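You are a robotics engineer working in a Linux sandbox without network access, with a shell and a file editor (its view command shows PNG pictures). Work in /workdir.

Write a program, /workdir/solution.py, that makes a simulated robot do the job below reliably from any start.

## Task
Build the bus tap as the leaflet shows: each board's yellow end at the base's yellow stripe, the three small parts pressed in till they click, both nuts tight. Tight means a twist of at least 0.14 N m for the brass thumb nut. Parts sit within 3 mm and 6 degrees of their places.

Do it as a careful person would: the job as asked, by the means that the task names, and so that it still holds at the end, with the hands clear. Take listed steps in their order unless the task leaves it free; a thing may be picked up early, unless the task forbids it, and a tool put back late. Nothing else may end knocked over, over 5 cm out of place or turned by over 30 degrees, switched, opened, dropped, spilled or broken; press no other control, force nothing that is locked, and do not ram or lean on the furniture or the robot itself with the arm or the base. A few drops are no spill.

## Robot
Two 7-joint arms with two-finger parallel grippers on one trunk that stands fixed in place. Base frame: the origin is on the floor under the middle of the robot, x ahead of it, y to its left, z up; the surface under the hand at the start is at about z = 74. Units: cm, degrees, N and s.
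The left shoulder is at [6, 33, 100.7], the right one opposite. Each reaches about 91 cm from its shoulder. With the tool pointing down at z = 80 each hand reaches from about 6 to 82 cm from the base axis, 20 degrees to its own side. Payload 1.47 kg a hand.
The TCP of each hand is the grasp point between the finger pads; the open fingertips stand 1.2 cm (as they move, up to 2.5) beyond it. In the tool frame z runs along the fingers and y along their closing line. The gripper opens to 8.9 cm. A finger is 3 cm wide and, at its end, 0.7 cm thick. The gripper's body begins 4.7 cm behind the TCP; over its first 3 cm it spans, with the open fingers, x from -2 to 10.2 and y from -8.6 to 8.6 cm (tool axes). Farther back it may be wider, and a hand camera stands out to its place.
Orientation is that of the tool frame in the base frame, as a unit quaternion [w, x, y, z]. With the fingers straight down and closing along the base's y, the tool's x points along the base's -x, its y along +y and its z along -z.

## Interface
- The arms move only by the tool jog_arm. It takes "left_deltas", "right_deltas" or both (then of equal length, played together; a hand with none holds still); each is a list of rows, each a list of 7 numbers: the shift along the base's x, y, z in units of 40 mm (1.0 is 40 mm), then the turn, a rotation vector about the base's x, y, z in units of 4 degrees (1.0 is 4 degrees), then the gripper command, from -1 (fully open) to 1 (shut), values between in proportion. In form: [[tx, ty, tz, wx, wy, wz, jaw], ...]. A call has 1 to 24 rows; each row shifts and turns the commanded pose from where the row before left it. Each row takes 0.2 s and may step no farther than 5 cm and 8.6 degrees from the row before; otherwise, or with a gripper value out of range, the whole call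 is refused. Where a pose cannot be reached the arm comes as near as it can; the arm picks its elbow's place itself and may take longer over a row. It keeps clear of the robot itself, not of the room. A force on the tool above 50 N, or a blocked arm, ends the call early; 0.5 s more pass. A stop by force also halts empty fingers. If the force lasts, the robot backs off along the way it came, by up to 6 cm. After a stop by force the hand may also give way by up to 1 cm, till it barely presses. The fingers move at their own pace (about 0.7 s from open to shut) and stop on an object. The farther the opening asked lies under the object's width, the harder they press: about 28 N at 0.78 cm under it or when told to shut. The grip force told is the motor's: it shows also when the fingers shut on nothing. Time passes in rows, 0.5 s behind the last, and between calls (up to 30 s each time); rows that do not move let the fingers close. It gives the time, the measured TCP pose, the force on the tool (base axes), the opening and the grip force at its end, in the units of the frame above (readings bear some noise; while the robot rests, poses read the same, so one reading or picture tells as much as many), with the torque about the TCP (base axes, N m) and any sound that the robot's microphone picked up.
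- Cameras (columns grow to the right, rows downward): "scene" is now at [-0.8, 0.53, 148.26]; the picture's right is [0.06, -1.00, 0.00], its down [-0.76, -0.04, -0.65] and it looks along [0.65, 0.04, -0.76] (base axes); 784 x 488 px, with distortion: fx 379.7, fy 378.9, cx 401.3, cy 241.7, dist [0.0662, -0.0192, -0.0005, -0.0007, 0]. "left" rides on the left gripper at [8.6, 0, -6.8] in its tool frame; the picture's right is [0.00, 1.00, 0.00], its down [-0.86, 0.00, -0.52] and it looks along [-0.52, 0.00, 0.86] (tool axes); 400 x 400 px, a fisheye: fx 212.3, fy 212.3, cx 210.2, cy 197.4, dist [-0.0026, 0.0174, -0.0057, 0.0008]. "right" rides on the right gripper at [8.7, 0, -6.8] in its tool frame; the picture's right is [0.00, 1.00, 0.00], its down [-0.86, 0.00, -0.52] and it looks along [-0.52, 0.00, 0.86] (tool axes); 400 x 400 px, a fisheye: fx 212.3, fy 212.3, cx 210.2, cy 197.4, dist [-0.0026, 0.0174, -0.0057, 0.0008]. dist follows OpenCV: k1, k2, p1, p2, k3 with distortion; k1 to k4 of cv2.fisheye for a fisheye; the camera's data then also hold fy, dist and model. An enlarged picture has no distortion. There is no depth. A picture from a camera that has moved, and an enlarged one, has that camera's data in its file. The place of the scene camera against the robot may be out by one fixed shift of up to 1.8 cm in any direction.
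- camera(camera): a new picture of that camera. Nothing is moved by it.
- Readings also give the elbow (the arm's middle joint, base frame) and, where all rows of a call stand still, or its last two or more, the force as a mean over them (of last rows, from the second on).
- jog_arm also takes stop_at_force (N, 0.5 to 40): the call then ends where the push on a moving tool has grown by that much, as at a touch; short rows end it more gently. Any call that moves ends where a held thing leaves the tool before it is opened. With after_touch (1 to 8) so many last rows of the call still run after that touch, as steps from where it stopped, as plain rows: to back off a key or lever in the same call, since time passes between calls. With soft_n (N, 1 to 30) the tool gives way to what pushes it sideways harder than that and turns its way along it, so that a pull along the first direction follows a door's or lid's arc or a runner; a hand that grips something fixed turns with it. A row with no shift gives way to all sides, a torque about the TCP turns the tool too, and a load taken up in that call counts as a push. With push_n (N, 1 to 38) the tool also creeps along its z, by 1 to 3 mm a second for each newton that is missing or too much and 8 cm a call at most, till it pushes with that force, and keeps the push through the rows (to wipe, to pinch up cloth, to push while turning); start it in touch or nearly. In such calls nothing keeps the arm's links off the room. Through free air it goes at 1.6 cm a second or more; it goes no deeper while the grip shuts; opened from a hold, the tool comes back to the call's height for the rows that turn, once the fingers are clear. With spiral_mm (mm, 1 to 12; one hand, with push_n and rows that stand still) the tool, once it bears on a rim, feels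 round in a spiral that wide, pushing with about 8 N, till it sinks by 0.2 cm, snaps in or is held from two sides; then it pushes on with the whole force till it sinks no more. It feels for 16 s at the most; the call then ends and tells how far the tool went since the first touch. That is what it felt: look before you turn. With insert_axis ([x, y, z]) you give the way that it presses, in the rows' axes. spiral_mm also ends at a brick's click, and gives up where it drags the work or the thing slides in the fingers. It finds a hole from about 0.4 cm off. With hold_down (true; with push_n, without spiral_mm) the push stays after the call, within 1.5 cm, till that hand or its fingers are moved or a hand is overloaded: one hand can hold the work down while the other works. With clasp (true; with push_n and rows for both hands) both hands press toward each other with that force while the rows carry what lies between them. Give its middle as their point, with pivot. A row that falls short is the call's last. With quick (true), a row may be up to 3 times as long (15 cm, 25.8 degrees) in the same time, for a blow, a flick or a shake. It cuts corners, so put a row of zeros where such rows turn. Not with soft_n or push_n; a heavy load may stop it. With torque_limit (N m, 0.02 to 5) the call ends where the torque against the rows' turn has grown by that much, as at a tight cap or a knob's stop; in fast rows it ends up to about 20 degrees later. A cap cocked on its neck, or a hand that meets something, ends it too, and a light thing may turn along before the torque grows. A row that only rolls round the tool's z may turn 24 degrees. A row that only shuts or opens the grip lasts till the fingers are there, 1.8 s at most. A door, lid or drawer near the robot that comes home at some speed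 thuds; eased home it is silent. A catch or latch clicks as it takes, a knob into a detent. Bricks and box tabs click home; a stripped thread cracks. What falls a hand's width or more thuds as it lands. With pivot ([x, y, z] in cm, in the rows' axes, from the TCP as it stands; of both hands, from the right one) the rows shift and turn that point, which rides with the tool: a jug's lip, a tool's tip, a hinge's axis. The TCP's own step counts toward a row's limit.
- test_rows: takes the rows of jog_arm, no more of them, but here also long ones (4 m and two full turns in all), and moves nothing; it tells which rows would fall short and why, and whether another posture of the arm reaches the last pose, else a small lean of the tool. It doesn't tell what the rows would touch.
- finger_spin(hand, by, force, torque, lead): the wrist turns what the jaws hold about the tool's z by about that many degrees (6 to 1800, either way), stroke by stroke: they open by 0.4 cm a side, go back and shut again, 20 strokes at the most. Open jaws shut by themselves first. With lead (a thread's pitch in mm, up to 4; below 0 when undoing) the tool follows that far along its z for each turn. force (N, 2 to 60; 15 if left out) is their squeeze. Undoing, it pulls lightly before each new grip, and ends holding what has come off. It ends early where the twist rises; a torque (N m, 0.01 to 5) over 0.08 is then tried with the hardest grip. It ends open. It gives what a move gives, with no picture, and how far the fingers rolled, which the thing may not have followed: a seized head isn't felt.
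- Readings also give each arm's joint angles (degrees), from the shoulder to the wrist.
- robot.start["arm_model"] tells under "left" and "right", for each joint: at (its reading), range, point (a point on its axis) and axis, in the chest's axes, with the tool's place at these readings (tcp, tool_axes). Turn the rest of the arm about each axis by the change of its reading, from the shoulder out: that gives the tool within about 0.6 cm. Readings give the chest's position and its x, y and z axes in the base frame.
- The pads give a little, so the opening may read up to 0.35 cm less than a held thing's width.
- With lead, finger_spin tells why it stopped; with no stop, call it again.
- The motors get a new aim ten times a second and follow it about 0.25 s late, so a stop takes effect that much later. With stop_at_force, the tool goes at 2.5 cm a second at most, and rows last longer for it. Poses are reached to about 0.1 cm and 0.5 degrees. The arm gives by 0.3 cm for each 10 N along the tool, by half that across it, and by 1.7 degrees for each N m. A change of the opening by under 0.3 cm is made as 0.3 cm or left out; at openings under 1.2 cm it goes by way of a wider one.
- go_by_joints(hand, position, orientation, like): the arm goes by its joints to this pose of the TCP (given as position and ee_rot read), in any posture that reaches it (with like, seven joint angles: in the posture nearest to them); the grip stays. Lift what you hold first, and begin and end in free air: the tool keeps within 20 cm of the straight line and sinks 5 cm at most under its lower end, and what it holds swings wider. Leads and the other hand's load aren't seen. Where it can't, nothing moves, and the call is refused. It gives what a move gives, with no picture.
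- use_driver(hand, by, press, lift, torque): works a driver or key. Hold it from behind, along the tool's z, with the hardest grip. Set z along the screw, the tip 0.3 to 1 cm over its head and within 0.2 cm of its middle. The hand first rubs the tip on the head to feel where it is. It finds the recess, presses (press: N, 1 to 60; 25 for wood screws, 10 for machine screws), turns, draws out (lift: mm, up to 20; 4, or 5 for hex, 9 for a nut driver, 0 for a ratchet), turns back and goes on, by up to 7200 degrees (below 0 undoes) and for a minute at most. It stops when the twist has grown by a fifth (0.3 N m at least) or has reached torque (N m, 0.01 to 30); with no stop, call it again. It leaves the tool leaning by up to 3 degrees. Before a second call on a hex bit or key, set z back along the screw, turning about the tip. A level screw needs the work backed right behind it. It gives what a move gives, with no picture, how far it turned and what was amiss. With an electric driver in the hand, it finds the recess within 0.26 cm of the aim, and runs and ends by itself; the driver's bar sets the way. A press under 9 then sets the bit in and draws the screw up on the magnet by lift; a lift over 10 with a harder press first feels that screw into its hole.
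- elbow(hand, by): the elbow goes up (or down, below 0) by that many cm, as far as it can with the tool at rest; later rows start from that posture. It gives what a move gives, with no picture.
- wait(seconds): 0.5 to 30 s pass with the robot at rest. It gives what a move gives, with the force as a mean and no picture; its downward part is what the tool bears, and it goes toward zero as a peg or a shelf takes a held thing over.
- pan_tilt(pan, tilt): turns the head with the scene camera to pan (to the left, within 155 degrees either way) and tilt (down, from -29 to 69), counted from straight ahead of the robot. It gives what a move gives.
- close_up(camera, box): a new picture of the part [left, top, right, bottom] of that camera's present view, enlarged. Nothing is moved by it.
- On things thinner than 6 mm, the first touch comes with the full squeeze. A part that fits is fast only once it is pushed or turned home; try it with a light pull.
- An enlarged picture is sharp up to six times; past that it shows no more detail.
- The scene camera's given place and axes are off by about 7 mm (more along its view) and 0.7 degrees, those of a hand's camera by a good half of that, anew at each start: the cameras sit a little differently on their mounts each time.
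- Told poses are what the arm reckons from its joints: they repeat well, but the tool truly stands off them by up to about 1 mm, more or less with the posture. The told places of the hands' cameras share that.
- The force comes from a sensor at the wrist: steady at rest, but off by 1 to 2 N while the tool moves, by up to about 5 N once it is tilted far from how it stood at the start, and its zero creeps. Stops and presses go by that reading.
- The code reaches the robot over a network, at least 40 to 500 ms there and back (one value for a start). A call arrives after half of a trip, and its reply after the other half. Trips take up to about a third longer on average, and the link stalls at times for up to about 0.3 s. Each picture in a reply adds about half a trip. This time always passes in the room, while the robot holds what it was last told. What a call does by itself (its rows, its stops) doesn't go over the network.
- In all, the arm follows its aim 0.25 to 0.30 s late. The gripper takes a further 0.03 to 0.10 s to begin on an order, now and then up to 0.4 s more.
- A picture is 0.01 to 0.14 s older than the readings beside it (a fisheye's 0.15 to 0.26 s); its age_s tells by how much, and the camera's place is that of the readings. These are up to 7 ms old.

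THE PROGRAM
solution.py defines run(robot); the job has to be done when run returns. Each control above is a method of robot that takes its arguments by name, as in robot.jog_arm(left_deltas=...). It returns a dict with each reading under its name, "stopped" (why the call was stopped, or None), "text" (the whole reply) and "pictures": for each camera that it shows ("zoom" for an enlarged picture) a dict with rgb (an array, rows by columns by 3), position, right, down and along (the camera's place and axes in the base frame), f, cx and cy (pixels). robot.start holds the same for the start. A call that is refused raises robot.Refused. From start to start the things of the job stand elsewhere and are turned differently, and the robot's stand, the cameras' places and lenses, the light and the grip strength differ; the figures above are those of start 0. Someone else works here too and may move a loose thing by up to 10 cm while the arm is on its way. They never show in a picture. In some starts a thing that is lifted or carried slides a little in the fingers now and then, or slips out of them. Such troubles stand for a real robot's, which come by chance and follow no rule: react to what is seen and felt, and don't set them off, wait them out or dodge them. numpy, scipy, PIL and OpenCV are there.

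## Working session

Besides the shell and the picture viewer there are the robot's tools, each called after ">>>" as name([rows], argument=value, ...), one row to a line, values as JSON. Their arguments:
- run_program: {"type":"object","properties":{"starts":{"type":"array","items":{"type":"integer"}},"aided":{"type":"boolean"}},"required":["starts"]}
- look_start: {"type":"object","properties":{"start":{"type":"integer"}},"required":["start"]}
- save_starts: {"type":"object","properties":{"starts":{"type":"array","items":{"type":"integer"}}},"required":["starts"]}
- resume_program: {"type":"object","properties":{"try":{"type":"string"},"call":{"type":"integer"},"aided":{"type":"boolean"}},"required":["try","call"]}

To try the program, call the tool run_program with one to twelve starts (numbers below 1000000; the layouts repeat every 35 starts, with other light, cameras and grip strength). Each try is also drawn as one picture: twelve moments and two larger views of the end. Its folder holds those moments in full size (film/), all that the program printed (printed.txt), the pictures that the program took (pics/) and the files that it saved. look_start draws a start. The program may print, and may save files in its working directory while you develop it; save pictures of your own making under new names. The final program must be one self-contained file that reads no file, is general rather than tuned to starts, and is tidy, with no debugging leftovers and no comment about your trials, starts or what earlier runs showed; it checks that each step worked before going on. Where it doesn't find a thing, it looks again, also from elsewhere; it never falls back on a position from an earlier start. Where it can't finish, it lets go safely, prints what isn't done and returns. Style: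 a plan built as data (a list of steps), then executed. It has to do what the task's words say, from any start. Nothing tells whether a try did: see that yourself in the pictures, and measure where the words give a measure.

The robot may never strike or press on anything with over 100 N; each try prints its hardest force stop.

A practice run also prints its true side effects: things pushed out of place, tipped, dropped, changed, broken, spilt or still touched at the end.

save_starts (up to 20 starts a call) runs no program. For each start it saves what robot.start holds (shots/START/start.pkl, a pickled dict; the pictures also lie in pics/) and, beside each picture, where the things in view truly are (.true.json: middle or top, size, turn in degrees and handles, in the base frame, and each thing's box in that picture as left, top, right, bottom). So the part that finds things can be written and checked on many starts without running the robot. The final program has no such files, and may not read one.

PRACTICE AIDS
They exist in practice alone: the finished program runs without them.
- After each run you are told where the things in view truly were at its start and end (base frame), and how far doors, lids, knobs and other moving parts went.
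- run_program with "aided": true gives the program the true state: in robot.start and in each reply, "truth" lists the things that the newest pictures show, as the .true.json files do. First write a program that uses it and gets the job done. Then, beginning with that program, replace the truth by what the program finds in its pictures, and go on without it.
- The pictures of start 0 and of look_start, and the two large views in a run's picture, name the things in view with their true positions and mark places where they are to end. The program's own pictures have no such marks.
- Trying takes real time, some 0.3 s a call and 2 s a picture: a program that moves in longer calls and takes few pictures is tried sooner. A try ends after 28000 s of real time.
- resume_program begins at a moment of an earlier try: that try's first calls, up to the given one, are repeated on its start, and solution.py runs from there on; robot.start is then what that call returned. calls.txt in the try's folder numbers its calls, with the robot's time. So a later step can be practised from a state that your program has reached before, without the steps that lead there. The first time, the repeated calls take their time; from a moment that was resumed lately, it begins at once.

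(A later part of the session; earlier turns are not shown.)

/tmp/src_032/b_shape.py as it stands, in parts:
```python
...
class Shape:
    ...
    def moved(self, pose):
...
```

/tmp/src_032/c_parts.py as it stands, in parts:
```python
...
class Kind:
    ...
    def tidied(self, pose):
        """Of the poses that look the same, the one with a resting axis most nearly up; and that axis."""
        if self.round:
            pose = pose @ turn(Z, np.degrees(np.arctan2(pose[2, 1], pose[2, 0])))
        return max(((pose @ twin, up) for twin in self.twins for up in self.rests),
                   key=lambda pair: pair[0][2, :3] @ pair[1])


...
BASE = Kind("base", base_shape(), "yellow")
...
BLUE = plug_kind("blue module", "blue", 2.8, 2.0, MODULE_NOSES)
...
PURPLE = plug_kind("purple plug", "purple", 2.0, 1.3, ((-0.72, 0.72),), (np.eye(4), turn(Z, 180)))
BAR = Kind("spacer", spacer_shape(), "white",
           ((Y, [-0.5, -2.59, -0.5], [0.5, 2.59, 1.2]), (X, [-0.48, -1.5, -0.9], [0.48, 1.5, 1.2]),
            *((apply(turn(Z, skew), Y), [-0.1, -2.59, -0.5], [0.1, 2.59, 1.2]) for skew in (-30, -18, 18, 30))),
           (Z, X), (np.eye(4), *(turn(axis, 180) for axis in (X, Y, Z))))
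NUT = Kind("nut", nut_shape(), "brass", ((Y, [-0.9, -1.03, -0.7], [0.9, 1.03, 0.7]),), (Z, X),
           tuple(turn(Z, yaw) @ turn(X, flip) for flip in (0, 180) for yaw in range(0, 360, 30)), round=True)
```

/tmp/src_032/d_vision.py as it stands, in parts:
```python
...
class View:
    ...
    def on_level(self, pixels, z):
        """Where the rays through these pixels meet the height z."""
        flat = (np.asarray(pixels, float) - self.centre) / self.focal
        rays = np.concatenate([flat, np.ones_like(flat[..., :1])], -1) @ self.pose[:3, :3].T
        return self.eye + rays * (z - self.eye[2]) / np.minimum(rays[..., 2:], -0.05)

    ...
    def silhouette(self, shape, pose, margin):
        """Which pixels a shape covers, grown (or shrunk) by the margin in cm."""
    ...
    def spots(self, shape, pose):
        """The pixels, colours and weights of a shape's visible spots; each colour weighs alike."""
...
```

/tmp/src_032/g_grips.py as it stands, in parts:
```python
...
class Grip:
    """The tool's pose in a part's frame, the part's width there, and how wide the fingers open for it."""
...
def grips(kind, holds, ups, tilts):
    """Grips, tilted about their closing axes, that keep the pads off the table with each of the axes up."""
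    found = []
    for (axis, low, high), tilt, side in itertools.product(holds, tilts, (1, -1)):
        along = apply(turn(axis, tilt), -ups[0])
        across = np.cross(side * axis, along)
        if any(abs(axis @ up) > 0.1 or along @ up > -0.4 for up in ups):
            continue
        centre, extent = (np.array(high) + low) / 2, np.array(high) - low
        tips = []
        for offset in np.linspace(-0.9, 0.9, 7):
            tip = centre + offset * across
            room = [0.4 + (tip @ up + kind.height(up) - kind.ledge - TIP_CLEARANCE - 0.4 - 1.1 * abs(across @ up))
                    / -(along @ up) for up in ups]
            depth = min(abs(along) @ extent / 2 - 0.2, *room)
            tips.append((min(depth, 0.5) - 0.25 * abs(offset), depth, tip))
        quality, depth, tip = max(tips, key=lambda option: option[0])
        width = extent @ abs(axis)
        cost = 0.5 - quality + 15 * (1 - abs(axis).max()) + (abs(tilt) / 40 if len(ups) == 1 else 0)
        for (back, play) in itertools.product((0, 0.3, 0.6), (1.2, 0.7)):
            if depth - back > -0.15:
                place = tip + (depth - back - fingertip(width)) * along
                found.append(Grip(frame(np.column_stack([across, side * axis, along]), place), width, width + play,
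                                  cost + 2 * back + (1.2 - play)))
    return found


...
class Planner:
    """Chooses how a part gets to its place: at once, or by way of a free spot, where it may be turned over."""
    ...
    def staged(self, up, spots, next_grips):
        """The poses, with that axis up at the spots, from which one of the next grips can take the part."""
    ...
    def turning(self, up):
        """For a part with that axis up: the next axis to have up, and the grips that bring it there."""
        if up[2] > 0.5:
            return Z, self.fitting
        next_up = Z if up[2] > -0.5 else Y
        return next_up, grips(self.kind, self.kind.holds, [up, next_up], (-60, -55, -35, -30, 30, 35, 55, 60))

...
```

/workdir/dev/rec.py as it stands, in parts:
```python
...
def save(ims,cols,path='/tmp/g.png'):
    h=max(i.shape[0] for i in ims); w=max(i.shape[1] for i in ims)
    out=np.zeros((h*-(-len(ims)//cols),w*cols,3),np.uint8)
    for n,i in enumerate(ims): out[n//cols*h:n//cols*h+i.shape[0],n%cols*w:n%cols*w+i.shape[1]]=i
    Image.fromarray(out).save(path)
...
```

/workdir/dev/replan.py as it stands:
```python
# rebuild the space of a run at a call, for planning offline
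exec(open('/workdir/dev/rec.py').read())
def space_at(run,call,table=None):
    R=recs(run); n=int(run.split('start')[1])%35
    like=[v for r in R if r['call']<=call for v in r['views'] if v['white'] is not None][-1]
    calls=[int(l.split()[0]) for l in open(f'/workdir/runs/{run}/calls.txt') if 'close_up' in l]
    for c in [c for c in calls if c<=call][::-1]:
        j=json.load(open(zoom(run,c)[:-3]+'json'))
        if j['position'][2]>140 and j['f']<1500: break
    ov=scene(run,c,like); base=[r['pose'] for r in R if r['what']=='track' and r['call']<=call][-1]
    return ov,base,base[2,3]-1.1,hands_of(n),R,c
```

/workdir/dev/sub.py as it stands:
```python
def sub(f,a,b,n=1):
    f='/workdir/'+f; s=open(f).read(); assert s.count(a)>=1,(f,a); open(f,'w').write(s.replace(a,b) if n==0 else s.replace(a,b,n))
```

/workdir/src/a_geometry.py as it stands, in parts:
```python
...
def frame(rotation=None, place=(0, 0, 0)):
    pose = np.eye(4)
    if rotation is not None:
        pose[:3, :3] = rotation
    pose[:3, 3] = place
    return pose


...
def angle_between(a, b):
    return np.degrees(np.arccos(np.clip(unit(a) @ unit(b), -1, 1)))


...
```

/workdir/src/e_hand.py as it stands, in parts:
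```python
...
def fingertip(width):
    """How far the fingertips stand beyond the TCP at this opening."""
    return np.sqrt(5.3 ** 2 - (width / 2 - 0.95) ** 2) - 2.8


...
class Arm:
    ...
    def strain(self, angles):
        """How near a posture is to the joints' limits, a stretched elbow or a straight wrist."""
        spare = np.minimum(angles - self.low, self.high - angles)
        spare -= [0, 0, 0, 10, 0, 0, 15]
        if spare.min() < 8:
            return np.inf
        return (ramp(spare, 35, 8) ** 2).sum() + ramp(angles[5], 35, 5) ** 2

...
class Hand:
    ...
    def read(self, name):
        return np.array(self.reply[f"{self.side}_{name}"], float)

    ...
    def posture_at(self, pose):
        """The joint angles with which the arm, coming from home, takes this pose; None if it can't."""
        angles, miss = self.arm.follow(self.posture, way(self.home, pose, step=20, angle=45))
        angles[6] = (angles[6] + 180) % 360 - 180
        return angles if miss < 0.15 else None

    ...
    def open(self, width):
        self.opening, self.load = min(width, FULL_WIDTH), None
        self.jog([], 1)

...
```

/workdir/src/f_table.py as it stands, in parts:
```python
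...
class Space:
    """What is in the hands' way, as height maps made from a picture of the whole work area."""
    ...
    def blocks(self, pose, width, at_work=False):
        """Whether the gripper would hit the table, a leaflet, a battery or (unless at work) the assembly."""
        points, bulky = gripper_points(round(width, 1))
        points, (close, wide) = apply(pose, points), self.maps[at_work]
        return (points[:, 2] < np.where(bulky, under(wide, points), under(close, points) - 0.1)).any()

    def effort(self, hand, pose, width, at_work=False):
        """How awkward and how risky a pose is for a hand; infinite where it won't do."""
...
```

```bash
cd /workdir/runs; sed -n 44,72p 033_start124/log.txt | cut -c1-220; echo; grep -n "=====\|!!" 033_start125/log.txt | cut -c1-170
```

```text
[80 t126 r240]   recognise black board [80]  0.55 [0.77 0.65]  [ 58.41 -16.26  73.61]/[178.    5.9  -7. ]   TRUE d[ 7.34 38.73  1.97] yaw4.0 tilt0
[80 t126 r240]   from hand [ 72.   -28.    73.62] []
[85 t134 r254]   recognise black board [85]  0.82 [0.82 0.81]  [66.05 22.07 74.71]/[ 4.1  0.2 -0. ]   TRUE d[0.26 0.36 0.9 ] yaw4.0 tilt0
[85 t134 r254]   recognise black board [85]  0.66 [0.79 0.34]  [65.44 30.89 75.16]/[ 4.  -2.4  2. ]   TRUE d[ 0.89 -8.45  0.47] yaw4.0 tilt0
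[85 t134 r254]   recognise black board [85]  0.56 [0.66 0.33]  [65.21  9.78 74.84]/[164.6  -6.1 -16.7]   TRUE d[ 0.48 12.85  0.83] yaw4.0 tilt0
[85 t134 r254]   recognise black board [85]  0.78 [0.69 1.  ]  [88.13 41.01 73.62]/[-73.3  -0.    0. ]   TRUE d[-22.04 -18.9    1.99] yaw4.0 tilt0
[85 t134 r254]   from hand [72.   22.   73.62] ['[66.05 22.07 74.71]/[ 4.1  0.2 -0. ]', '[88.13 41.01 73.62]/[-73.3  -0.    0. ]']
[88 t140 r262]   recognise black board [88]  0.83 [0.84 0.82]  [66.18 22.14 74.97]/[4.4 0.2 0. ]   TRUE d[0.13 0.29 0.64] yaw4.0 tilt0
[91 t144 r269]   recognise black board [88, 91]  0.65 [0.6  0.68]  [66.28 22.33 75.45]/[ 4.5 -0.1 -2.2]   TRUE d[0.04 0.07 0.16] yaw4.0 tilt0
[91 t144 r269]   plan left FINAL cost 2.07 w1.3 o2.5 gc0.29 [66.2  22.44 78.3 ] yaw-175 tilt2 -> [ 56.99 -14.36  78.18] yaw-2 tilt0 0.0s
[96 t153 r282]    merit pick 96 0.65 [0.56 0.86] [66.34 22.24 75.45]/[ 4.3 -0.2 -2.2]   TRUE d[-0.03  0.17  0.16] yaw4.0 tilt0
[103 t163 r300]   picked 1.28 offset [0.03 0.   0.07] [ 44.  48. -46.  90.  41.  59. -10.]
[107 t170 r322]   track 107 far [-0.05 -0.08] 0.66 [0.96 1.  ]   TRUE d[-0.09 -0.02  0.52] yaw178.0 tilt0
[109 t173 r330]   load 109 moved [ 0.02 -0.03  0.25] [ 0.3 -0.4 -0.5] [0.49 0.58]   TRUE d[0.1  0.03 0.41] yaw178.0 tilt2
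[109 t173 r330]   track 109  [0.02 0.02] 0.02 [0.95 1.  ]   TRUE d[-0.06  0.    0.52] yaw178.0 tilt0
[112 t177 r338]   lined up: off [-0.07  0.01 -0.03] [-0.1  0.3  0.1] [  47.   57.   -9.   51.    8.   74. -142.]
[113 t179 r344]      jog_arm left {'push_n': 7} [57.24, -14.35, 84.99] F [-0.6, 0.5, 6.0] T [0.14, -0.08, 0.01] w 1.28   
[113 t179 r344]       off press [-0.11  0.04  6.5 ] [ 0.2  0.6 -0.1]
[114 t182 r352]      jog_arm left {'push_n': 7} [57.24, -14.34, 84.99] F [-0.6, -0.4, 7.3] T [0.09, -0.05, 0.03] w 1.28   
[114 t182 r352]       off press [-0.11  0.03  6.5 ] [ 0.2  0.7 -0.1]
[115 t189 r373]      jog_arm left {'push_n': 9, 'spiral_mm': 4} [56.92, -14.33, 78.56] F [-0.6, -0.5, 0.2] T [0.08, -0.11, 0.02] w 1.24 stopped in row 2 (left hand): it sank and bears again, or is held from two sides; th
[115 t189 r373]       off seek [0.19 0.04 0.07] [ 0.6 -0.3 -0.1]
[116 t192 r383]      jog_arm left {'push_n': 7} [56.96, -14.34, 78.56] F [-2.1, 0.9, 6.5] T [0.0, -0.26, 0.02] w 1.24   
[116 t192 r383]       off press [0.15 0.05 0.07] [ 0.5 -0.3 -0.1]
[117 t193 r387]      jog_arm left {'push_n': 2} [56.9, -14.26, 78.56] F [0.2, -0.9, 2.6] T [-0.03, -0.2, 0.01] w 1.24   
[117 t193 r387]       off press [ 0.21 -0.03  0.07] [ 0.4 -0.4 -0.1]
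[122 t199 r398]   track 122 far [ 0.   -0.13] -0.09 [0.93 1.  ]   TRUE d[-0.06 -0.13  0.52] yaw178.0 tilt0
[123 t199 r400]    merit seating 123 0.88 [0.84 0.98] [-0.04 -0.02  0.57]/[ 0.1 -0.2  0.8]   TRUE d[-0.11 -0.15  0.52] yaw178.0 tilt0
[123 t199 r400]   seating 0

22:[34 t64 r101] ===== stack black board [0.  0.  0.6] False
31:[62 t113 r197] !! line_up the black board slipped out of the fingers
32:[62 t113 r197] !! carry_out the black board slipped out of the fingers
33:[62 t113 r197] ===== stack black board [0.  0.  0.6] True
43:[90 t159 r281] ===== plug_in blue module [-1.7   0.    1.88] False
49:[114 t204 r343] !! pick the fingers did not get hold of the blue module
50:[114 t204 r343] !! carry_out the fingers did not get hold of the blue module
51:[114 t204 r343] ===== plug_in blue module [-1.7   0.    1.88] False
59:[140 t263 r427] !! follow the blue module slipped out of the fingers clock: 263.3; left_position: [34.01, 48.01, 104.01]; left_ee_rot: [0.003, -0.256, 0.967, 0.001]; l
60:[140 t263 r427] !! carry_out the blue module slipped out of the fingers
61:[140 t263 r427] ===== plug_in blue module [-1.7   0.    1.88] True
87:[213 t381 r617] !! carry_out no blue module was found where a hand can take it
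88:[213 t381 r617] ===== plug_in blue module [-1.7   0.    1.88] True
118:[293 t516 r809] !! carry_out no blue module was found where a hand can take it
119:[293 t516 r809] ===== plug_in blue module [-1.7   0.    1.88] True
149:[373 t649 r1011] !! carry_out no blue module was found where a hand can take it
150:[373 t649 r1011] ===== plug_in blue module [-1.7   0.    1.88] True
180:[454 t792 r1224] !! carry_out no blue module was found where a hand can take it
181:[454 t792 r1224] ===== plug_in blue module [-1.7   0.    1.88] True
208:[528 t916 r1398] !! carry_out no blue module was found where a hand can take it
209:[528 t916 r1398] ===== plug_in blue module [-1.7   0.    1.88] True
236:[602 t1034 r1571] !! carry_out no blue module was found where a hand can take it
```

```bash
cd /workdir/runs; sed -n 1,32p 033_start124/log.txt | cut -c1-200; grep -n -A8 "===== plug_in" 033_start124/log.txt | head -22 | cut -c1-200; grep -h "^.*table" 03[0-3]*/log.txt | awk '{print $NF}' | tr '\n' ' '
```

```text
[10 t15 r24]    merit sight_base 10 0.85 [0.91 0.69] [ 55.88 -13.63  76.13]/[177.9   0.1  -0.1]   TRUE d[ 1.02 -0.67 -0.88] yaw178.0 tilt0
[13 t20 r33]    merit sight_base 13 0.98 [0.98 0.97] [ 57.06 -14.55  76.66]/[178.   -0.1   0.1]   TRUE d[-0.16  0.24 -1.41] yaw178.0 tilt0
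[16 t26 r43]    merit sight_base 16 0.83 [0.97 0.5 ] [ 57.18 -15.36  76.37]/[178.   -0.2   0.2]   TRUE d[-0.29  1.05 -1.12] yaw178.0 tilt0
[19 t29 r48]    merit sight_base 19 0.87 [0.89 0.82] [ 56.21 -15.42  76.17]/[178.3  -0.6  -0.2]   TRUE d[ 0.66  1.13 -0.92] yaw178.0 tilt0
[26 t44 r72]    merit sight_base 26 0.69 [0.64 0.8 ] [ 55.94 -15.16  76.03]/[178.9  -0.4  -0.3]   TRUE d[ 0.94  0.88 -0.78] yaw178.0 tilt0
[29 t49 r82]    merit sight_base 29 0.99 [0.98 1.  ] [ 57.03 -14.19  74.64]/[178.2  -0.2  -0.2]   TRUE d[-0.14 -0.1   0.61] yaw178.0 tilt0
[32 t54 r92]    merit sight_base 32 0.91 [0.87 0.99] [ 56.52 -14.31  74.73]/[178.5  -0.3  -0.3]   TRUE d[0.37 0.03 0.52] yaw178.0 tilt0
[35 t57 r98]    merit sight_base 35 0.97 [0.95 0.99] [ 56.72 -14.44  74.62]/[178.2  -0.3  -0.3]   TRUE d[0.17 0.15 0.63] yaw178.0 tilt0
[35 t57 r98]   calibration [ 0.13 -0.16 -0.16] [-0.18 -0.04  1.5 ] [ 56.79 -14.44  75.2 ]/[178.1  -0.2  -0. ]   TRUE d[0.1  0.14 0.05] yaw178.0 tilt0
[35 t57 r98]   calibration [-0.01  0.07 -0.18] [ 0.28 -0.38  0.48] [ 56.81 -14.68  74.25]/[178.6  -0.3  -0.2]   TRUE d[0.07 0.4  1.  ] yaw178.0 tilt0
[35 t57 r98]   calibration [-0.01  0.06 -0.16] [ 0.28 -0.15  0.03] [ 56.76 -14.5   74.72]/[178.6  -0.3  -0.2]   TRUE d[0.13 0.22 0.53] yaw178.0 tilt0
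[35 t57 r98]       26 [-0.02  0.    0.44] [1.01 0.45 1.17] [0.64 0.8 ]
[35 t57 r98]       29 [ 0.06  0.09 -0.17] [-0.03 -0.08 -0.12] [0.98 1.  ]
[35 t57 r98]       32 [-0.08 -0.03  0.08] [0.03 0.06 0.03] [0.87 0.99]
[35 t57 r98]       35 [ 0.05 -0.05 -0.2 ] [-0.28 -0.12 -0.06] [0.95 0.99]
[35 t57 r98]   calibration [ 0.17 -0.23 -0.06] [-0.08 -0.32  1.89] [ 56.92 -14.36  74.73]/[178.   -0.2  -0.1]   TRUE d[-0.03  0.06  0.52] yaw178.0 tilt0
[35 t57 r98]       10 [ 0.01  0.07 -0.2 ] [-0.03  0.1   0.02] [0.91 0.69]
[35 t57 r98]       13 [-0.03 -0.08  0.07] [-0.04 -0.15  0.03] [0.98 0.97]
[35 t57 r98]       16 [ 0.05  0.17 -0.06] [ 0.04 -0.02  0.03] [0.97 0.5 ]
[35 t57 r98]       19 [-0.02 -0.16  0.2 ] [ 0.02  0.02 -0.03] [0.89 0.82]
[35 t57 r98] table 73.62
[35 t57 r98] ===== stack black board [0.  0.  0.6] False
[40 t69 r125]   recognise black board [40] scene 0.86 [0.8 1. ]  [65.33 22.81 76.05]/[ 4.5 -0.2 -0.1]   TRUE d[ 0.98 -0.38 -0.44] yaw4.0 tilt0
[43 t74 r132]   recognise black board [43]  0.62 [0.87 0.94]  [66.18 22.4  74.98]/[ 4.4  0.1 -0.1]   TRUE d[0.13 0.02 0.63] yaw4.0 tilt0
[46 t80 r142]   recognise black board [43, 46]  0.62 [0.63 0.89]  [66.26 22.3  75.34]/[ 4.4 -0.3  1.2]   TRUE d[0.06 0.14 0.27] yaw4.0 tilt0
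[50 t92 r164]   recognise black board [50] scene 0.54 [0.63 0.33]  [64.9  31.78 75.73]/[ 4.4 -0.6 -0.1]   TRUE d[ 1.42 -9.35 -0.11] yaw4.0 tilt0
[51 t92 r166]   recognise black board [51] scene 0.59 [0.7  0.33]  [64.57 10.46 75.98]/[164.4  -5.1 -16.5]   TRUE d[ 1.13 12.17 -0.32] yaw4.0 tilt0
[52 t92 r169]   recognise black board [52] scene 0.34 [0.34 0.47]  [66.59 16.36 75.09]/[ 80.   12.9 -17.9]   TRUE d[-0.41  6.21  0.49] yaw4.0 tilt0
[53 t92 r171]   recognise black board [53] scene 0.21 [0.21 0.26]  [78.92 46.66 73.37]/[-91.2  -0.7   2.4]   TRUE d[-12.91 -24.57   2.24] yaw4.0 tilt0
[54 t92 r174]   recognise black board [54] scene 0.22 [0.15 0.39]  [83.41 44.81 73.62]/[-172.8    0.    -0. ]   TRUE d[-17.72 -22.45   1.99] yaw4.0 tilt0
[55 t92 r176]   recognise black board [55] scene 0.26 [0.25 0.3 ]  [40.51 45.12 73.63]/[-89.6   0.2   0. ]   TRUE d[ 25.49 -23.03   1.98] yaw4.0 tilt0
[56 t92 r178]   recognise black board [56] scene 0.15 [0.17 0.32]  [57.13 44.46 73.34]/[ 0.3 -0.6  4.6]   TRUE d[  9.18 -22.02   2.27] yaw4.0 tilt0
73:[123 t199 r400] ===== plug_in blue module [-1.7   0.    1.88] False
74-[127 t204 r413]   recognise blue module [127] scene 1.02 [0.96 0.82] 0.50 [49.81  5.63 75.42]/[130.6   9.8  -0.4]   TRUE d[ 0.79 -0.23 -0.21] yaw130.0 tilt10
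75-[130 t209 r419]   recognise blue module [130]  1.08 [0.98 0.96] 0.52 [50.53  5.41 74.55]/[130.4  10.   -0.5]   TRUE d[ 0.07 -0.01  0.66] yaw130.0 tilt10
76-[133 t214 r428]   recognise blue module [130, 133]  0.81 [0.58 0.88] 0.91 [50.5   5.33 74.93]/[130.8  10.7  -0.8]   TRUE d[0.1  0.07 0.28] yaw130.0 tilt10
77-[133 t214 r429]   plan right FINAL cost 1.01 w2.0 o3.2 gc0.05 [50.18  5.65 77.29] yaw131 tilt11 -> [ 58.67 -14.21  79.  ] yaw179 tilt0 0.0s
78-[142 t233 r456]    merit pick 142 0.32 [0.26 0.55] [50.33  5.49 74.93]/[129.4  10.7  -0.8]   TRUE d[ 0.27 -0.09  0.28] yaw130.0 tilt10
79-[142 t233 r456] !! pick the blue module is no longer where it was
80-[142 t233 r456] !! carry_out the blue module is no longer where it was
81:[142 t233 r456] ===== plug_in blue module [-1.7   0.    1.88] False
82-[147 t240 r472]   recognise blue module [147] scene 1.03 [0.97 0.82] 0.50 [50.41  5.36 75.03]/[130.2   9.9  -0.3]   TRUE d[0.19 0.04 0.18] yaw130.0 tilt10
83-[150 t245 r479]   recognise blue module [150]  1.06 [0.96 0.93] 0.54 [50.55  5.47 74.48]/[130.3  10.9  -0.6]   TRUE d[ 0.04 -0.07  0.73] yaw130.0 tilt10
84-[153 t250 r488]   recognise blue module [150, 153]  0.76 [0.56 0.81] 0.81 [50.52  5.37 75.01]/[130.1   9.2  -3.3]   TRUE d[0.08 0.03 0.2 ] yaw130.0 tilt10
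85-[153 t250 r488]   plan right FINAL cost 1.01 w2.0 o3.2 gc0.05 [50.17  5.57 77.37] yaw130 tilt10 -> [ 58.67 -14.21  79.  ] yaw179 tilt0 0.0s
86-[162 t268 r514]    merit pick 162 0.35 [0.28 0.55] [50.36  5.54 75.01]/[128.7   9.2  -3.3]   TRUE d[ 0.24 -0.14  0.2 ] yaw130.0 tilt10
87-[162 t268 r514] !! pick the blue module is no longer where it was
88-[162 t268 r514] !! carry_out the blue module is no longer where it was
89:[162 t268 r514] ===== plug_in blue module [-1.7   0.    1.88] False
90-[167 t276 r530]   recognise blue module [167] scene 1.03 [0.97 0.82] 0.51 [50.44  5.38 75.06]/[130.2  10.   -0.4]   TRUE d[0.16 0.02 0.14] yaw130.0 tilt10
91-[170 t280 r538]   recognise blue module [170]  1.08 [0.99 0.94] 0.54 [50.56  5.47 74.51]/[130.4  10.9  -0.5]   TRUE d[ 0.04 -0.07  0.7 ] yaw130.0 tilt10
92-[173 t285 r547]   recognise blue module [170, 173]  0.77 [0.57 0.83] 0.93 [50.49  5.4  74.97]/[130.1   8.6  -2.2]   TRUE d[ 0.11 -0.    0.24] yaw130.0 tilt10
93-[173 t285 r547]   plan right FINAL cost 1.01 w2.0 o3.2 gc0.05 [50.19  5.62 77.34] yaw130 tilt9 -> [ 58.67 -14.21  79.  ] yaw179 tilt0 0.0s
94-[182 t304 r573]    merit pick 182 0.36 [0.31 0.55] [50.33  5.57 74.97]/[129.2   8.6  -2.2]   TRUE d[ 0.27 -0.17  0.24] yaw130.0 tilt10
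73.95 74.01 74.1 74.17 74.09 73.97 73.91 74.08 74.16 73.9 74.15 74.18 74.12 74.12 74.13 74.01 74.13 73.9 74.16 74.09 74.12 74.1 74.13 73.62 73.97 74.22 74.03 74.07 
```

```bash
cd /workdir/runs; sed -n 43,87p 033_start125/log.txt | cut -c1-190
```

```text
[90 t159 r281] ===== plug_in blue module [-1.7   0.    1.88] False
[94 t165 r292]   recognise blue module [94] scene 0.95 [0.88 0.8 ] 0.48 [ 77.42 -20.04  74.97]/[-106.    -0.2    0.6]   TRUE d[-0.62  0.04  0.24] yaw-106.0 tilt0
[97 t171 r301]   recognise blue module [97]  1.04 [0.95 0.9 ] 0.54 [ 76.74 -20.01  74.96]/[-105.8    0.3    0.3]   TRUE d[0.06 0.01 0.25] yaw-106.0 tilt0
[101 t179 r311]   recognise blue module [97, 101]  0.99 [0.81 0.92] 1.00 [ 76.76 -19.97  75.12]/[-105.9   -0.6    0.1]   TRUE d[ 0.04 -0.03  0.09] yaw-106.0 tilt0
[101 t179 r313]   plan right stage cost 1.94 w2.0 o3.2 gc0.75 [ 76.51 -20.82  77.06] yaw74 tilt29 -> [ 39.65 -39.65  76.89] yaw135 tilt30 1.8s
[106 t191 r327]    merit pick 106 0.93 [0.79 0.99] [ 76.73 -19.98  75.12]/[-105.7   -0.5    0.1]   TRUE d[ 0.07 -0.02  0.09] yaw-106.0 tilt0
[114 t204 r343] !! pick the fingers did not get hold of the blue module
[114 t204 r343] !! carry_out the fingers did not get hold of the blue module
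[114 t204 r343] ===== plug_in blue module [-1.7   0.    1.88] False
[119 t216 r363]   recognise blue module [119] scene 0.92 [0.88 0.65] 0.53 [ 85.9  -20.79  74.91]/[-141.2    0.1   90.3]   TRUE d[-0.31  0.    0.29] yaw-141.0 tilt90
[122 t224 r371]   recognise blue module [122]  0.83 [0.75 1.  ] 0.00 [ 85.61 -20.71  74.97]/[-141.    -0.    90.1]   TRUE d[-0.02 -0.08  0.23] yaw-141.0 tilt90
[126 t235 r386]   recognise blue module [122, 126]  0.81 [0.73 0.98] 0.00 [ 85.54 -20.79  75.18]/[-140.9   -0.1   89.7]   TRUE d[ 0.05 -0.    0.02] yaw-141.0 tilt90
[126 t235 r387]   plan right stage cost 2.00 w2.0 o3.2 gc0.90 [ 85.21 -21.07  77.13] yaw39 tilt30 -> [ 39.31 -38.69  76.89] yaw-135 tilt30 0.7s
[131 t246 r402]    merit pick 131 0.82 [0.74 1.  ] [ 85.47 -20.87  75.18]/[-140.2   -0.1   89.7]   TRUE d[0.12 0.08 0.02] yaw-141.0 tilt90
[138 t258 r416]   picked 1.99 offset [-0.01  0.    0.03] [ 20.  73. -38.  46.  67.  53. 119.]
[140 t263 r427]      jog_arm right {} [46.89, -31.54, 87.94] F [-0.4, 0.3, -0.4] T [-0.04, -0.06, 0.01] w 0.0 stopped in row 24 (right hand): the held thing left the tool; the commanded pose
[140 t263 r427] !! follow the blue module slipped out of the fingers clock: 263.3; left_position: [34.01, 48.01, 104.01]; left_ee_rot: [0.003, -0.256, 0.967, 0.001]; left_contact_force: [0.0
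[140 t263 r427] !! carry_out the blue module slipped out of the fingers
[140 t263 r427] ===== plug_in blue module [-1.7   0.    1.88] True
[150 t280 r453]   track 150 far [-0.02  0.03] -0.16 [0.82 1.  ] board [ 0.07 -0.02] 0.26   TRUE d[ 0.15 -0.01  0.08] yaw-3.0 tilt1
[151 t280 r455]    merit seating 151 0.22 [0.34 0.  ] [-1.63 -0.03  1.8 ]/[ 0.4  0.5 -0.8]   TRUE d[-13.25 -43.67  -1.83] yaw-167.0 tilt180
[151 t280 r455]   seating inf
[154 t284 r462]   from hand [46.89  8.92 75.83] []
[157 t288 r470]   recognise blue module [157] scene 0.87 [0.95 0.89] 0.01 [ 31.79 -34.67  74.4 ]/[12.9 -0.1 -0.2]   TRUE d[ 0.21 -0.03  0.61] yaw-167.0 tilt180
[160 t294 r478]   recognise blue module [160]  0.85 [0.84 0.87] 0.00 [ 31.94 -34.68  74.89]/[  12.8    0.  -179.7]   TRUE d[ 0.06 -0.02  0.1 ] yaw-167.0 tilt180
[163 t299 r487]   recognise blue module [160, 163]  0.85 [0.75 0.94] 0.00 [ 31.93 -34.7   74.97]/[-166.7    0.1 -179.7]   TRUE d[0.07 0.   0.02] yaw-167.0 tilt180
[163 t299 r488]   plan NONE 0.6s
[166 t306 r497]   recognise blue module [166] scene 0.59 [0.63 0.5 ] 0.00 [69.45  0.16 75.28]/[178.1 -52.8 -77.6]   TRUE d[-37.45 -34.87  -0.28] yaw-167.0 tilt180
[167 t306 r501]   recognise blue module [167] scene 0.45 [0.48 0.4 ] -0.03 [62.04 36.59 74.9 ]/[61.3 15.8 -7.6]   TRUE d[-30.04 -71.29   0.11] yaw-167.0 tilt180
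[168 t306 r504]   recognise blue module [168] scene 0.47 [0.49 0.42] -0.01 [61.99 36.55 74.97]/[60.8 16.5 -8. ]   TRUE d[-29.99 -71.25   0.04] yaw-167.0 tilt180
[169 t306 r508]   recognise blue module [169] scene 0.46 [0.59 0.16] 0.01 [57.92 -0.6  75.06]/[-82.3  -5.7  -3.8]   TRUE d[-25.92 -34.1   -0.05] yaw-167.0 tilt180
[172 t314 r517]   recognise blue module [172]  0.37 [0.4 0.5] 0.00 [69.79  0.02 74.8 ]/[165.6 -89.9 -65.3]   TRUE d[-37.79 -34.73   0.2 ] yaw-167.0 tilt180
[175 t318 r526]   recognise blue module [175]  0.49 [0.68 0.  ] 0.08 [61.54 36.54 74.95]/[-109.4    0.    -0.2]   TRUE d[-29.54 -71.24   0.06] yaw-167.0 tilt180
[178 t323 r533]   recognise blue module [178]  0.48 [0.67 0.  ] 0.02 [58.89 -1.83 75.46]/[-80.    0.2  -0.1]   TRUE d[-26.89 -32.87  -0.45] yaw-167.0 tilt180
[181 t327 r540]   recognise blue module [181]  0.49 [0.69 0.  ] 0.03 [61.65 36.36 75.63]/[71.2 -4.7 -9.7]   TRUE d[-29.65 -71.06  -0.62] yaw-167.0 tilt180
[184 t333 r548]   from hand [72.   -4.   73.97] []
[189 t343 r562]   from hand [ 72.   -28.    73.97] []
[194 t352 r574]   from hand [72.   22.   73.97] []
[197 t357 r583]   from hand [72.   44.   73.97] []
[202 t367 r595]   from hand [48.   -4.   73.97] []
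[205 t370 r601]   recognise blue module [205]  0.01 [0. 0.] 0.04 [ 30.44 -35.3   74.96]/[20. -0.  0.]   TRUE d[1.56 0.6  0.05] yaw-167.0 tilt180
[205 t370 r601]   from hand [ 48.   -28.    73.97] []
[210 t378 r612]   from hand [48.   22.   73.97] []
[213 t381 r617]   from hand [48.   44.   73.97] []
[213 t381 r617] !! carry_out no blue module was found where a hand can take it
```

```bash
cd /workdir; cat > /tmp/v8.py <<'EOF'
exec(open('/workdir/dev/replan.py').read())
ov,base,table,hands,R,c=space_at('033_start125',163)
pose=[r for r in R if r['call']==163][0]['pose']; k=BLUE
sp=Space(ov,table,[],BASE.shape.moved(base),ov.silhouette(k.shape,pose,.6))
P_=Planner(sp,hands,k); pose,up=k.tidied(pose); print(up,hands[1].arm.low,hands[1].arm.high)
gs=grips(k,k.holds,[up],(0,-15,15,-30,30,-45,45)); print(len(gs))
seen=set()
for g in gs:
    key=tuple(g.pose[:3,:3].round(2).ravel())
    if key in seen: continue
    seen.add(key); t=pose@g.pose
    print(round(angle_between(t[:3,2],-Z)),t[:3,2].round(1),sp.blocks(t,g.opening),*[(None if (a:=h.posture_at(t)) is None else (a.round(),round(h.arm.strain(a),1))) for h in hands],[round(P_.effort(h,g,pose),1) for h in hands])
nu,ch=P_.turning(up); print(nu,len(ch),P_.spots(3),len(P_.staged(up,P_.spots(3),ch)))
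Image.fromarray(ov.rgb).save('/tmp/g.png')
print(ov.on_level([[400,400],[400,420],[400,440],[400,460]],74))
EOF
python3 /tmp/v8.py | cut -c1-220
```

```text
[-0. -0. -1.] [-175. -116. -175.   -3. -175.  -95. -175.] [175. 118. 175. 181. 175. 178. 175.]
120
0 [ 0. -0. -1.] False (array([ 69.,  75.,  -1.,  31.,   1.,  74., -98.]), np.float64(0.2)) (array([  53.,  -26.,  -70.,  168.,  -51.,   32., -162.]), inf) [np.float64(inf), np.float64(inf)]
0 [ 0. -0. -1.] False (array([ 65.,  76.,  15.,  31., -15.,  74.,  86.]), np.float64(0.2)) (array([  8., -13., -15., 171., -10.,  21., -10.]), inf) [np.float64(inf), np.float64(inf)]
15 [ 0.3  0.1 -1. ] False (array([ 71.,  71.,   5.,  39., -21.,  70., -86.]), np.float64(0.0)) (array([  39.,  -23.,  -71.,  174.,  -78.,   11., -150.]), inf) [np.float64(1.5), np.float64(inf)]
15 [ 0.3  0.1 -1. ] False (array([ 68.,  72.,  15.,  39., -31.,  71.,  96.]), np.float64(0.0)) (array([ 10., -16., -21., 182.,  -4.,  -1., -20.]), inf) [np.float64(1.4), np.float64(inf)]
15 [-0.2 -0.1 -1. ] False None (array([  70.,  -16.,  -76.,  158.,  -29.,   44., -173.]), inf) [np.float64(inf), np.float64(inf)]
15 [-0.2 -0.1 -1. ] False None (array([  8.,  -5., -10., 159.,  -8.,  40.,  -8.]), np.float64(0.8)) [np.float64(inf), np.float64(0.8)]
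30 [ 0.5  0.1 -0.9] False (array([ 74.,  74.,  13.,  37., -45.,  75., -75.]), np.float64(0.0)) (array([  37.,  -50., -102.,  177., -126.,   23., -138.]), inf) [np.float64(1.6), np.float64(inf)]
30 [ 0.5  0.1 -0.9] False (array([ 75.,  74.,   9.,  37., -41.,  74., 104.]), np.float64(0.0)) (array([ 65., -15., -89., 189.,  -7., -33., -34.]), inf) [np.float64(1.2), np.float64(inf)]
30 [-0.5 -0.1 -0.9] False None (array([ 62.,  15., -59., 145.,   8.,  57., 161.]), inf) [np.float64(inf), np.float64(inf)]
30 [-0.5 -0.1 -0.9] False None (array([  6.,   8.,  -5., 145.,  -7.,  57.,  -7.]), np.float64(0.1)) [np.float64(inf), np.float64(0.1)]
45 [ 0.7  0.2 -0.7] True (array([ 80.,  86.,  20.,  21., -65.,  86., -72.]), np.float64(0.6)) None [np.float64(inf), np.float64(inf)]
45 [ 0.7  0.2 -0.7] False None (array([  71.,  -67., -126.,  190.,    4.,  -61.,  -94.]), inf) [np.float64(inf), np.float64(inf)]
45 [-0.7 -0.2 -0.7] False None (array([ 55.,  34., -52., 130.,  15.,  74., 154.]), inf) [np.float64(inf), np.float64(inf)]
45 [-0.7 -0.2 -0.7] True None (array([  4.,  21.,  -1., 131.,  -8.,  73.,  -5.]), np.float64(0.0)) [np.float64(inf), np.float64(inf)]
0 [ 0. -0. -1.] False (array([67., 75.,  8., 31., -8., 74., -6.]), np.float64(0.2)) (array([ 64., -55., -85., 165., -75.,  58., 123.]), inf) [np.float64(inf), np.float64(inf)]
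0 [ 0. -0. -1.] False (array([ 72.,  75., -10.,  31.,  10.,  74., 170.]), inf) (array([ 30., -15., -41., 170., -27.,  23., -89.]), inf) [np.float64(inf), np.float64(inf)]
15 [-0.1  0.2 -1. ] False None (array([ 60., -69., -91., 161., -69.,  64., 111.]), np.float64(0.8)) [np.float64(inf), np.float64(0.9)]
15 [-0.1  0.2 -1. ] False None (array([  45.,  -18.,  -63.,  167.,   -7.,   29., -113.]), inf) [np.float64(inf), np.float64(inf)]
15 [ 0.1 -0.3 -1. ] False (array([ 69.,  55.,  -1.,  72.,   5.,  38., -11.]), np.float64(0.0)) (array([ 70., -39., -76., 167., -77.,  55., 137.]), inf) [np.float64(1.1), np.float64(inf)]
15 [ 0.1 -0.3 -1. ] False (array([ 72.,  55.,  -5.,  72.,  10.,  38., 166.]), inf) (array([ 17., -13., -19., 170., -48.,  26., -61.]), inf) [np.float64(inf), np.float64(inf)]
30 [-0.1  0.5 -0.9] False None (array([ 58., -81., -97., 153., -62.,  71., 100.]), np.float64(0.4)) [np.float64(inf), np.float64(0.4)]
30 [-0.1  0.5 -0.9] False None (array([  63.,  -18.,  -89.,  159.,   10.,   40., -134.]), np.float64(0.8)) [np.float64(inf), np.float64(0.9)]
30 [ 0.1 -0.5 -0.9] False (array([ 78.,  50.,  -9.,  89.,  38.,  14., -38.]), np.float64(0.5)) (array([ 78., -20., -67., 166., -72.,  52., 151.]), inf) [np.float64(1.6), np.float64(inf)]
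30 [ 0.1 -0.5 -0.9] False (array([ 60.,  50.,  10.,  91.,  -7.,  10., 174.]), inf) (array([ 10.,  -9.,   3., 168., -58.,  36., -38.]), inf) [np.float64(inf), np.float64(inf)]
45 [-0.2  0.7 -0.7] True None (array([  57.,  -91., -102.,  145.,  -55.,   79.,   92.]), np.float64(0.2)) [np.float64(inf), np.float64(inf)]
45 [-0.2  0.7 -0.7] False None (array([  83.,  -26., -116.,  149.,   11.,   52., -141.]), np.float64(0.6)) [np.float64(inf), np.float64(0.7)]
45 [ 0.2 -0.7 -0.7] False (array([  75.,   51.,   -1.,   85.,  111.,    3., -112.]), np.float64(1.0)) (array([ 86.,   2., -58., 163., -60.,  50., 159.]), inf) [np.float64(2.1), np.float64(inf)]
45 [ 0.2 -0.7 -0.7] True (array([  75.,   56.,  -22.,   88.,  -68.,  -25., -111.]), np.float64(1.0)) (array([  5.,   1.,  23., 162., -62.,  52., -20.]), np.float64(1.0)) [np.float64(inf), np.float64(inf)]
[0. 1. 0.] 0 [(np.float64(0.11666666666666667), array([39., 27.])), (np.float64(0.31666666666666665), array([ 39., -39.])), (np.float64(0.3568216989437739), array([48., 33.]))] 0
[[31.369  1.917 74.   ]
 [28.706  1.907 74.   ]
 [26.151  1.897 74.   ]
 [23.699  1.888 74.   ]]
```

View /tmp/g.png

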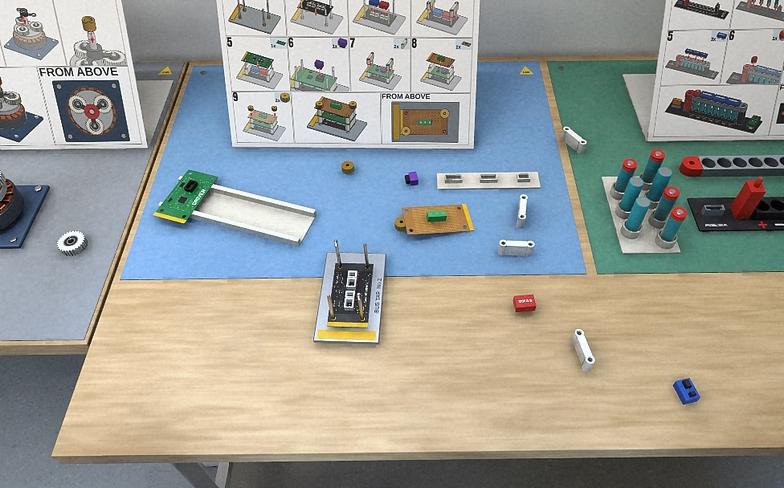

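```bash
cd /workdir; python3 - <<'EOF'
exec(open('/workdir/dev/sub.py').read())
g='src/g_grips.py'
sub(g,'''        for (back, play) in itertools.product((0, 0.3, 0.6), (1.2, 0.7)):
            if depth - back > -0.15:
                place = tip + (depth - back - fingertip(width)) * along
                found.append(Grip(frame(np.column_stack([across, side * axis, along]), place), width, width + play,
                                  cost + 2 * back + (1.2 - play)))
''','''        backs = [back for back in (0, 0.3, 0.6) if depth - back > -0.15]
        if not backs and len(ups) > 1 and depth + abs(along) @ extent / 2 > 0.6:
            backs, cost = [0], cost + 1
        for back, play in itertools.product(backs, (1.2, 0.7)):
            place = tip + (depth - back - fingertip(width)) * along
            found.append(Grip(frame(np.column_stack([across, side * axis, along]), place), width, width + play,
                              cost + 2 * back + (1.2 - play)))
''')
EOF
cat > /tmp/v9.py <<'EOF'
exec(open('/workdir/dev/rec.py').read())
T=(-60,-55,-35,-30,30,35,55,60)
for k in (BLUE,PURPLE,BAR,NUT):
    for up in k.rests[1:]:
        for nu in ([Z] if up[2]>-.5 else [Y,-Y,X,-X]):
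            gs=grips(k,k.holds,[up,nu],T); print(k.name,up,'->',nu,len(gs),sorted({(round(g.cost,2),round(angle_between(g.pose[:3,2],-up)),round(float(g.width),1)) for g in gs})[:4])
EOF
python3 /tmp/v9.py | sed 's/np.float64//g'; grep -h "plan .*stage" runs/03*/log.txt | awk '{print $8,$9,$10,$11}' | sort | uniq -c | sort -rn | head -0; grep -h "plan .*stage" runs/03*/log.txt | sed -E 's/.* (w[0-9.]+) o[0-9.]+ (gc[0-9.]+).*tilt([0-9]+) ->.*tilt([0-9]+).*/\1 \2 \3 \4/' | sort | uniq -c
```

```text
blue module [0. 1. 0.] -> [0. 0. 1.] 24 [((0.32), 60, 2.8), ((0.36), 35, 2.8), ((0.43), 30, 2.8), ((0.48), 55, 2.8)]
blue module [-0. -1. -0.] -> [0. 0. 1.] 24 [((0.32), 60, 2.8), ((0.36), 35, 2.8), ((0.43), 30, 2.8), ((0.48), 55, 2.8)]
blue module [1. 0. 0.] -> [0. 0. 1.] 40 [((0.07), 30, 2.0), ((0.07), 60, 2.0), ((0.08), 30, 2.0), ((0.08), 60, 2.0)]
blue module [-1. -0. -0.] -> [0. 0. 1.] 40 [((0.07), 30, 2.0), ((0.07), 60, 2.0), ((0.08), 30, 2.0), ((0.08), 60, 2.0)]
blue module [-0. -0. -1.] -> [0. 1. 0.] 16 [((1.9), 30, 2.8), ((1.93), 55, 2.8), ((1.94), 35, 2.8), ((1.98), 60, 2.8)]
blue module [-0. -0. -1.] -> [-0. -1. -0.] 16 [((1.9), 30, 2.8), ((1.93), 55, 2.8), ((1.94), 35, 2.8), ((1.98), 60, 2.8)]
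blue module [-0. -0. -1.] -> [1. 0. 0.] 20 [((0.54), 60, 2.0), ((0.73), 55, 2.0), ((1.04), 60, 2.0), ((1.14), 60, 2.0)]
blue module [-0. -0. -1.] -> [-1. -0. -0.] 20 [((0.54), 60, 2.0), ((0.73), 55, 2.0), ((1.04), 60, 2.0), ((1.14), 60, 2.0)]
purple plug [0. 1. 0.] -> [0. 0. 1.] 20 [((0.57), 60, 2.0), ((0.76), 55, 2.0), ((1.07), 60, 2.0), ((1.17), 60, 2.0)]
purple plug [-0. -1. -0.] -> [0. 0. 1.] 20 [((0.57), 60, 2.0), ((0.76), 55, 2.0), ((1.07), 60, 2.0), ((1.17), 60, 2.0)]
purple plug [1. 0. 0.] -> [0. 0. 1.] 24 [((0.32), 60, 1.3), ((0.36), 35, 1.3), ((0.43), 30, 1.3), ((0.48), 55, 1.3)]
purple plug [-1. -0. -0.] -> [0. 0. 1.] 24 [((0.32), 60, 1.3), ((0.36), 35, 1.3), ((0.43), 30, 1.3), ((0.48), 55, 1.3)]
purple plug [-0. -0. -1.] -> [0. 1. 0.] 0 []
purple plug [-0. -0. -1.] -> [-0. -1. -0.] 0 []
purple plug [-0. -0. -1.] -> [1. 0. 0.] 16 [((1.9), 30, 1.3), ((1.93), 55, 1.3), ((1.94), 35, 1.3), ((1.98), 60, 1.3)]
purple plug [-0. -0. -1.] -> [-1. -0. -0.] 16 [((1.9), 30, 1.3), ((1.93), 55, 1.3), ((1.94), 35, 1.3), ((1.98), 60, 1.3)]
spacer [1. 0. 0.] -> [0. 0. 1.] 20 [((0.54), 55, 5.2), ((0.59), 60, 5.2), ((0.6), 30, 5.2), ((0.69), 35, 5.2)]
nut [1. 0. 0.] -> [0. 0. 1.] 16 [((1.81), 60, 2.1), ((1.82), 30, 2.1), ((1.83), 55, 2.1), ((1.85), 35, 2.1)]
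      3 w1.0 gc0.00 0 0
      1 w1.0 gc0.00 1 0
      5 w1.0 gc0.38 15 15
      1 w1.0 gc1.19 45 45
      3 w1.3 gc0.29 1 0
      1 w2.0 gc0.00 0 0
      9 w2.0 gc0.05 0 0
     10 w2.0 gc0.05 1 0
      2 w2.0 gc0.07 30 60
      1 w2.0 gc0.38 1 15
      1 w2.0 gc0.38 15 15
      1 w2.0 gc0.38 2 15
      3 w2.0 gc0.57 59 30
     11 w2.0 gc0.57 60 30
      1 w2.0 gc0.65 0 0
      1 w2.0 gc0.68 10 15
      2 w2.0 gc0.68 15 15
      1 w2.0 gc0.75 29 30
      3 w2.0 gc0.75 30 30
      1 w2.0 gc0.76 54 35
     12 w2.0 gc0.76 55 35
      1 w2.0 gc0.76 56 35
      1 w2.0 gc0.90 30 30
      1 w2.0 gc1.11 10 30
      1 w2.0 gc1.11 31 30
      1 w2.0 gc1.20 31 45
      1 w2.0 gc1.61 30 30
      7 w2.1 gc0.60 15 15
      1 w2.1 gc1.02 30 30
      1 w2.8 gc0.05 0 0
      1 w2.8 gc0.32 60 30
      1 w2.8 gc0.36 34 55
      1 w2.8 gc0.36 35 55
      1 w2.8 gc0.75 29 30
      1 w3.0 gc0.68 2 15
      1 w4.6 gc3.13 45 45
      1 w5.2 gc0.20 0 0
      1 w5.2 gc0.38 11 15
      2 w5.2 gc0.38 15 15
      1 w5.2 gc0.54 55 35
      1 w5.2 gc0.69 35 55
      1 w5.2 gc0.75 30 30
      1 w5.2 gc0.75 31 30
      1 w5.2 gc0.75 34 30
      1 w6.3 gc0.29 0 0
      1 w6.3 gc0.29 1 0
```

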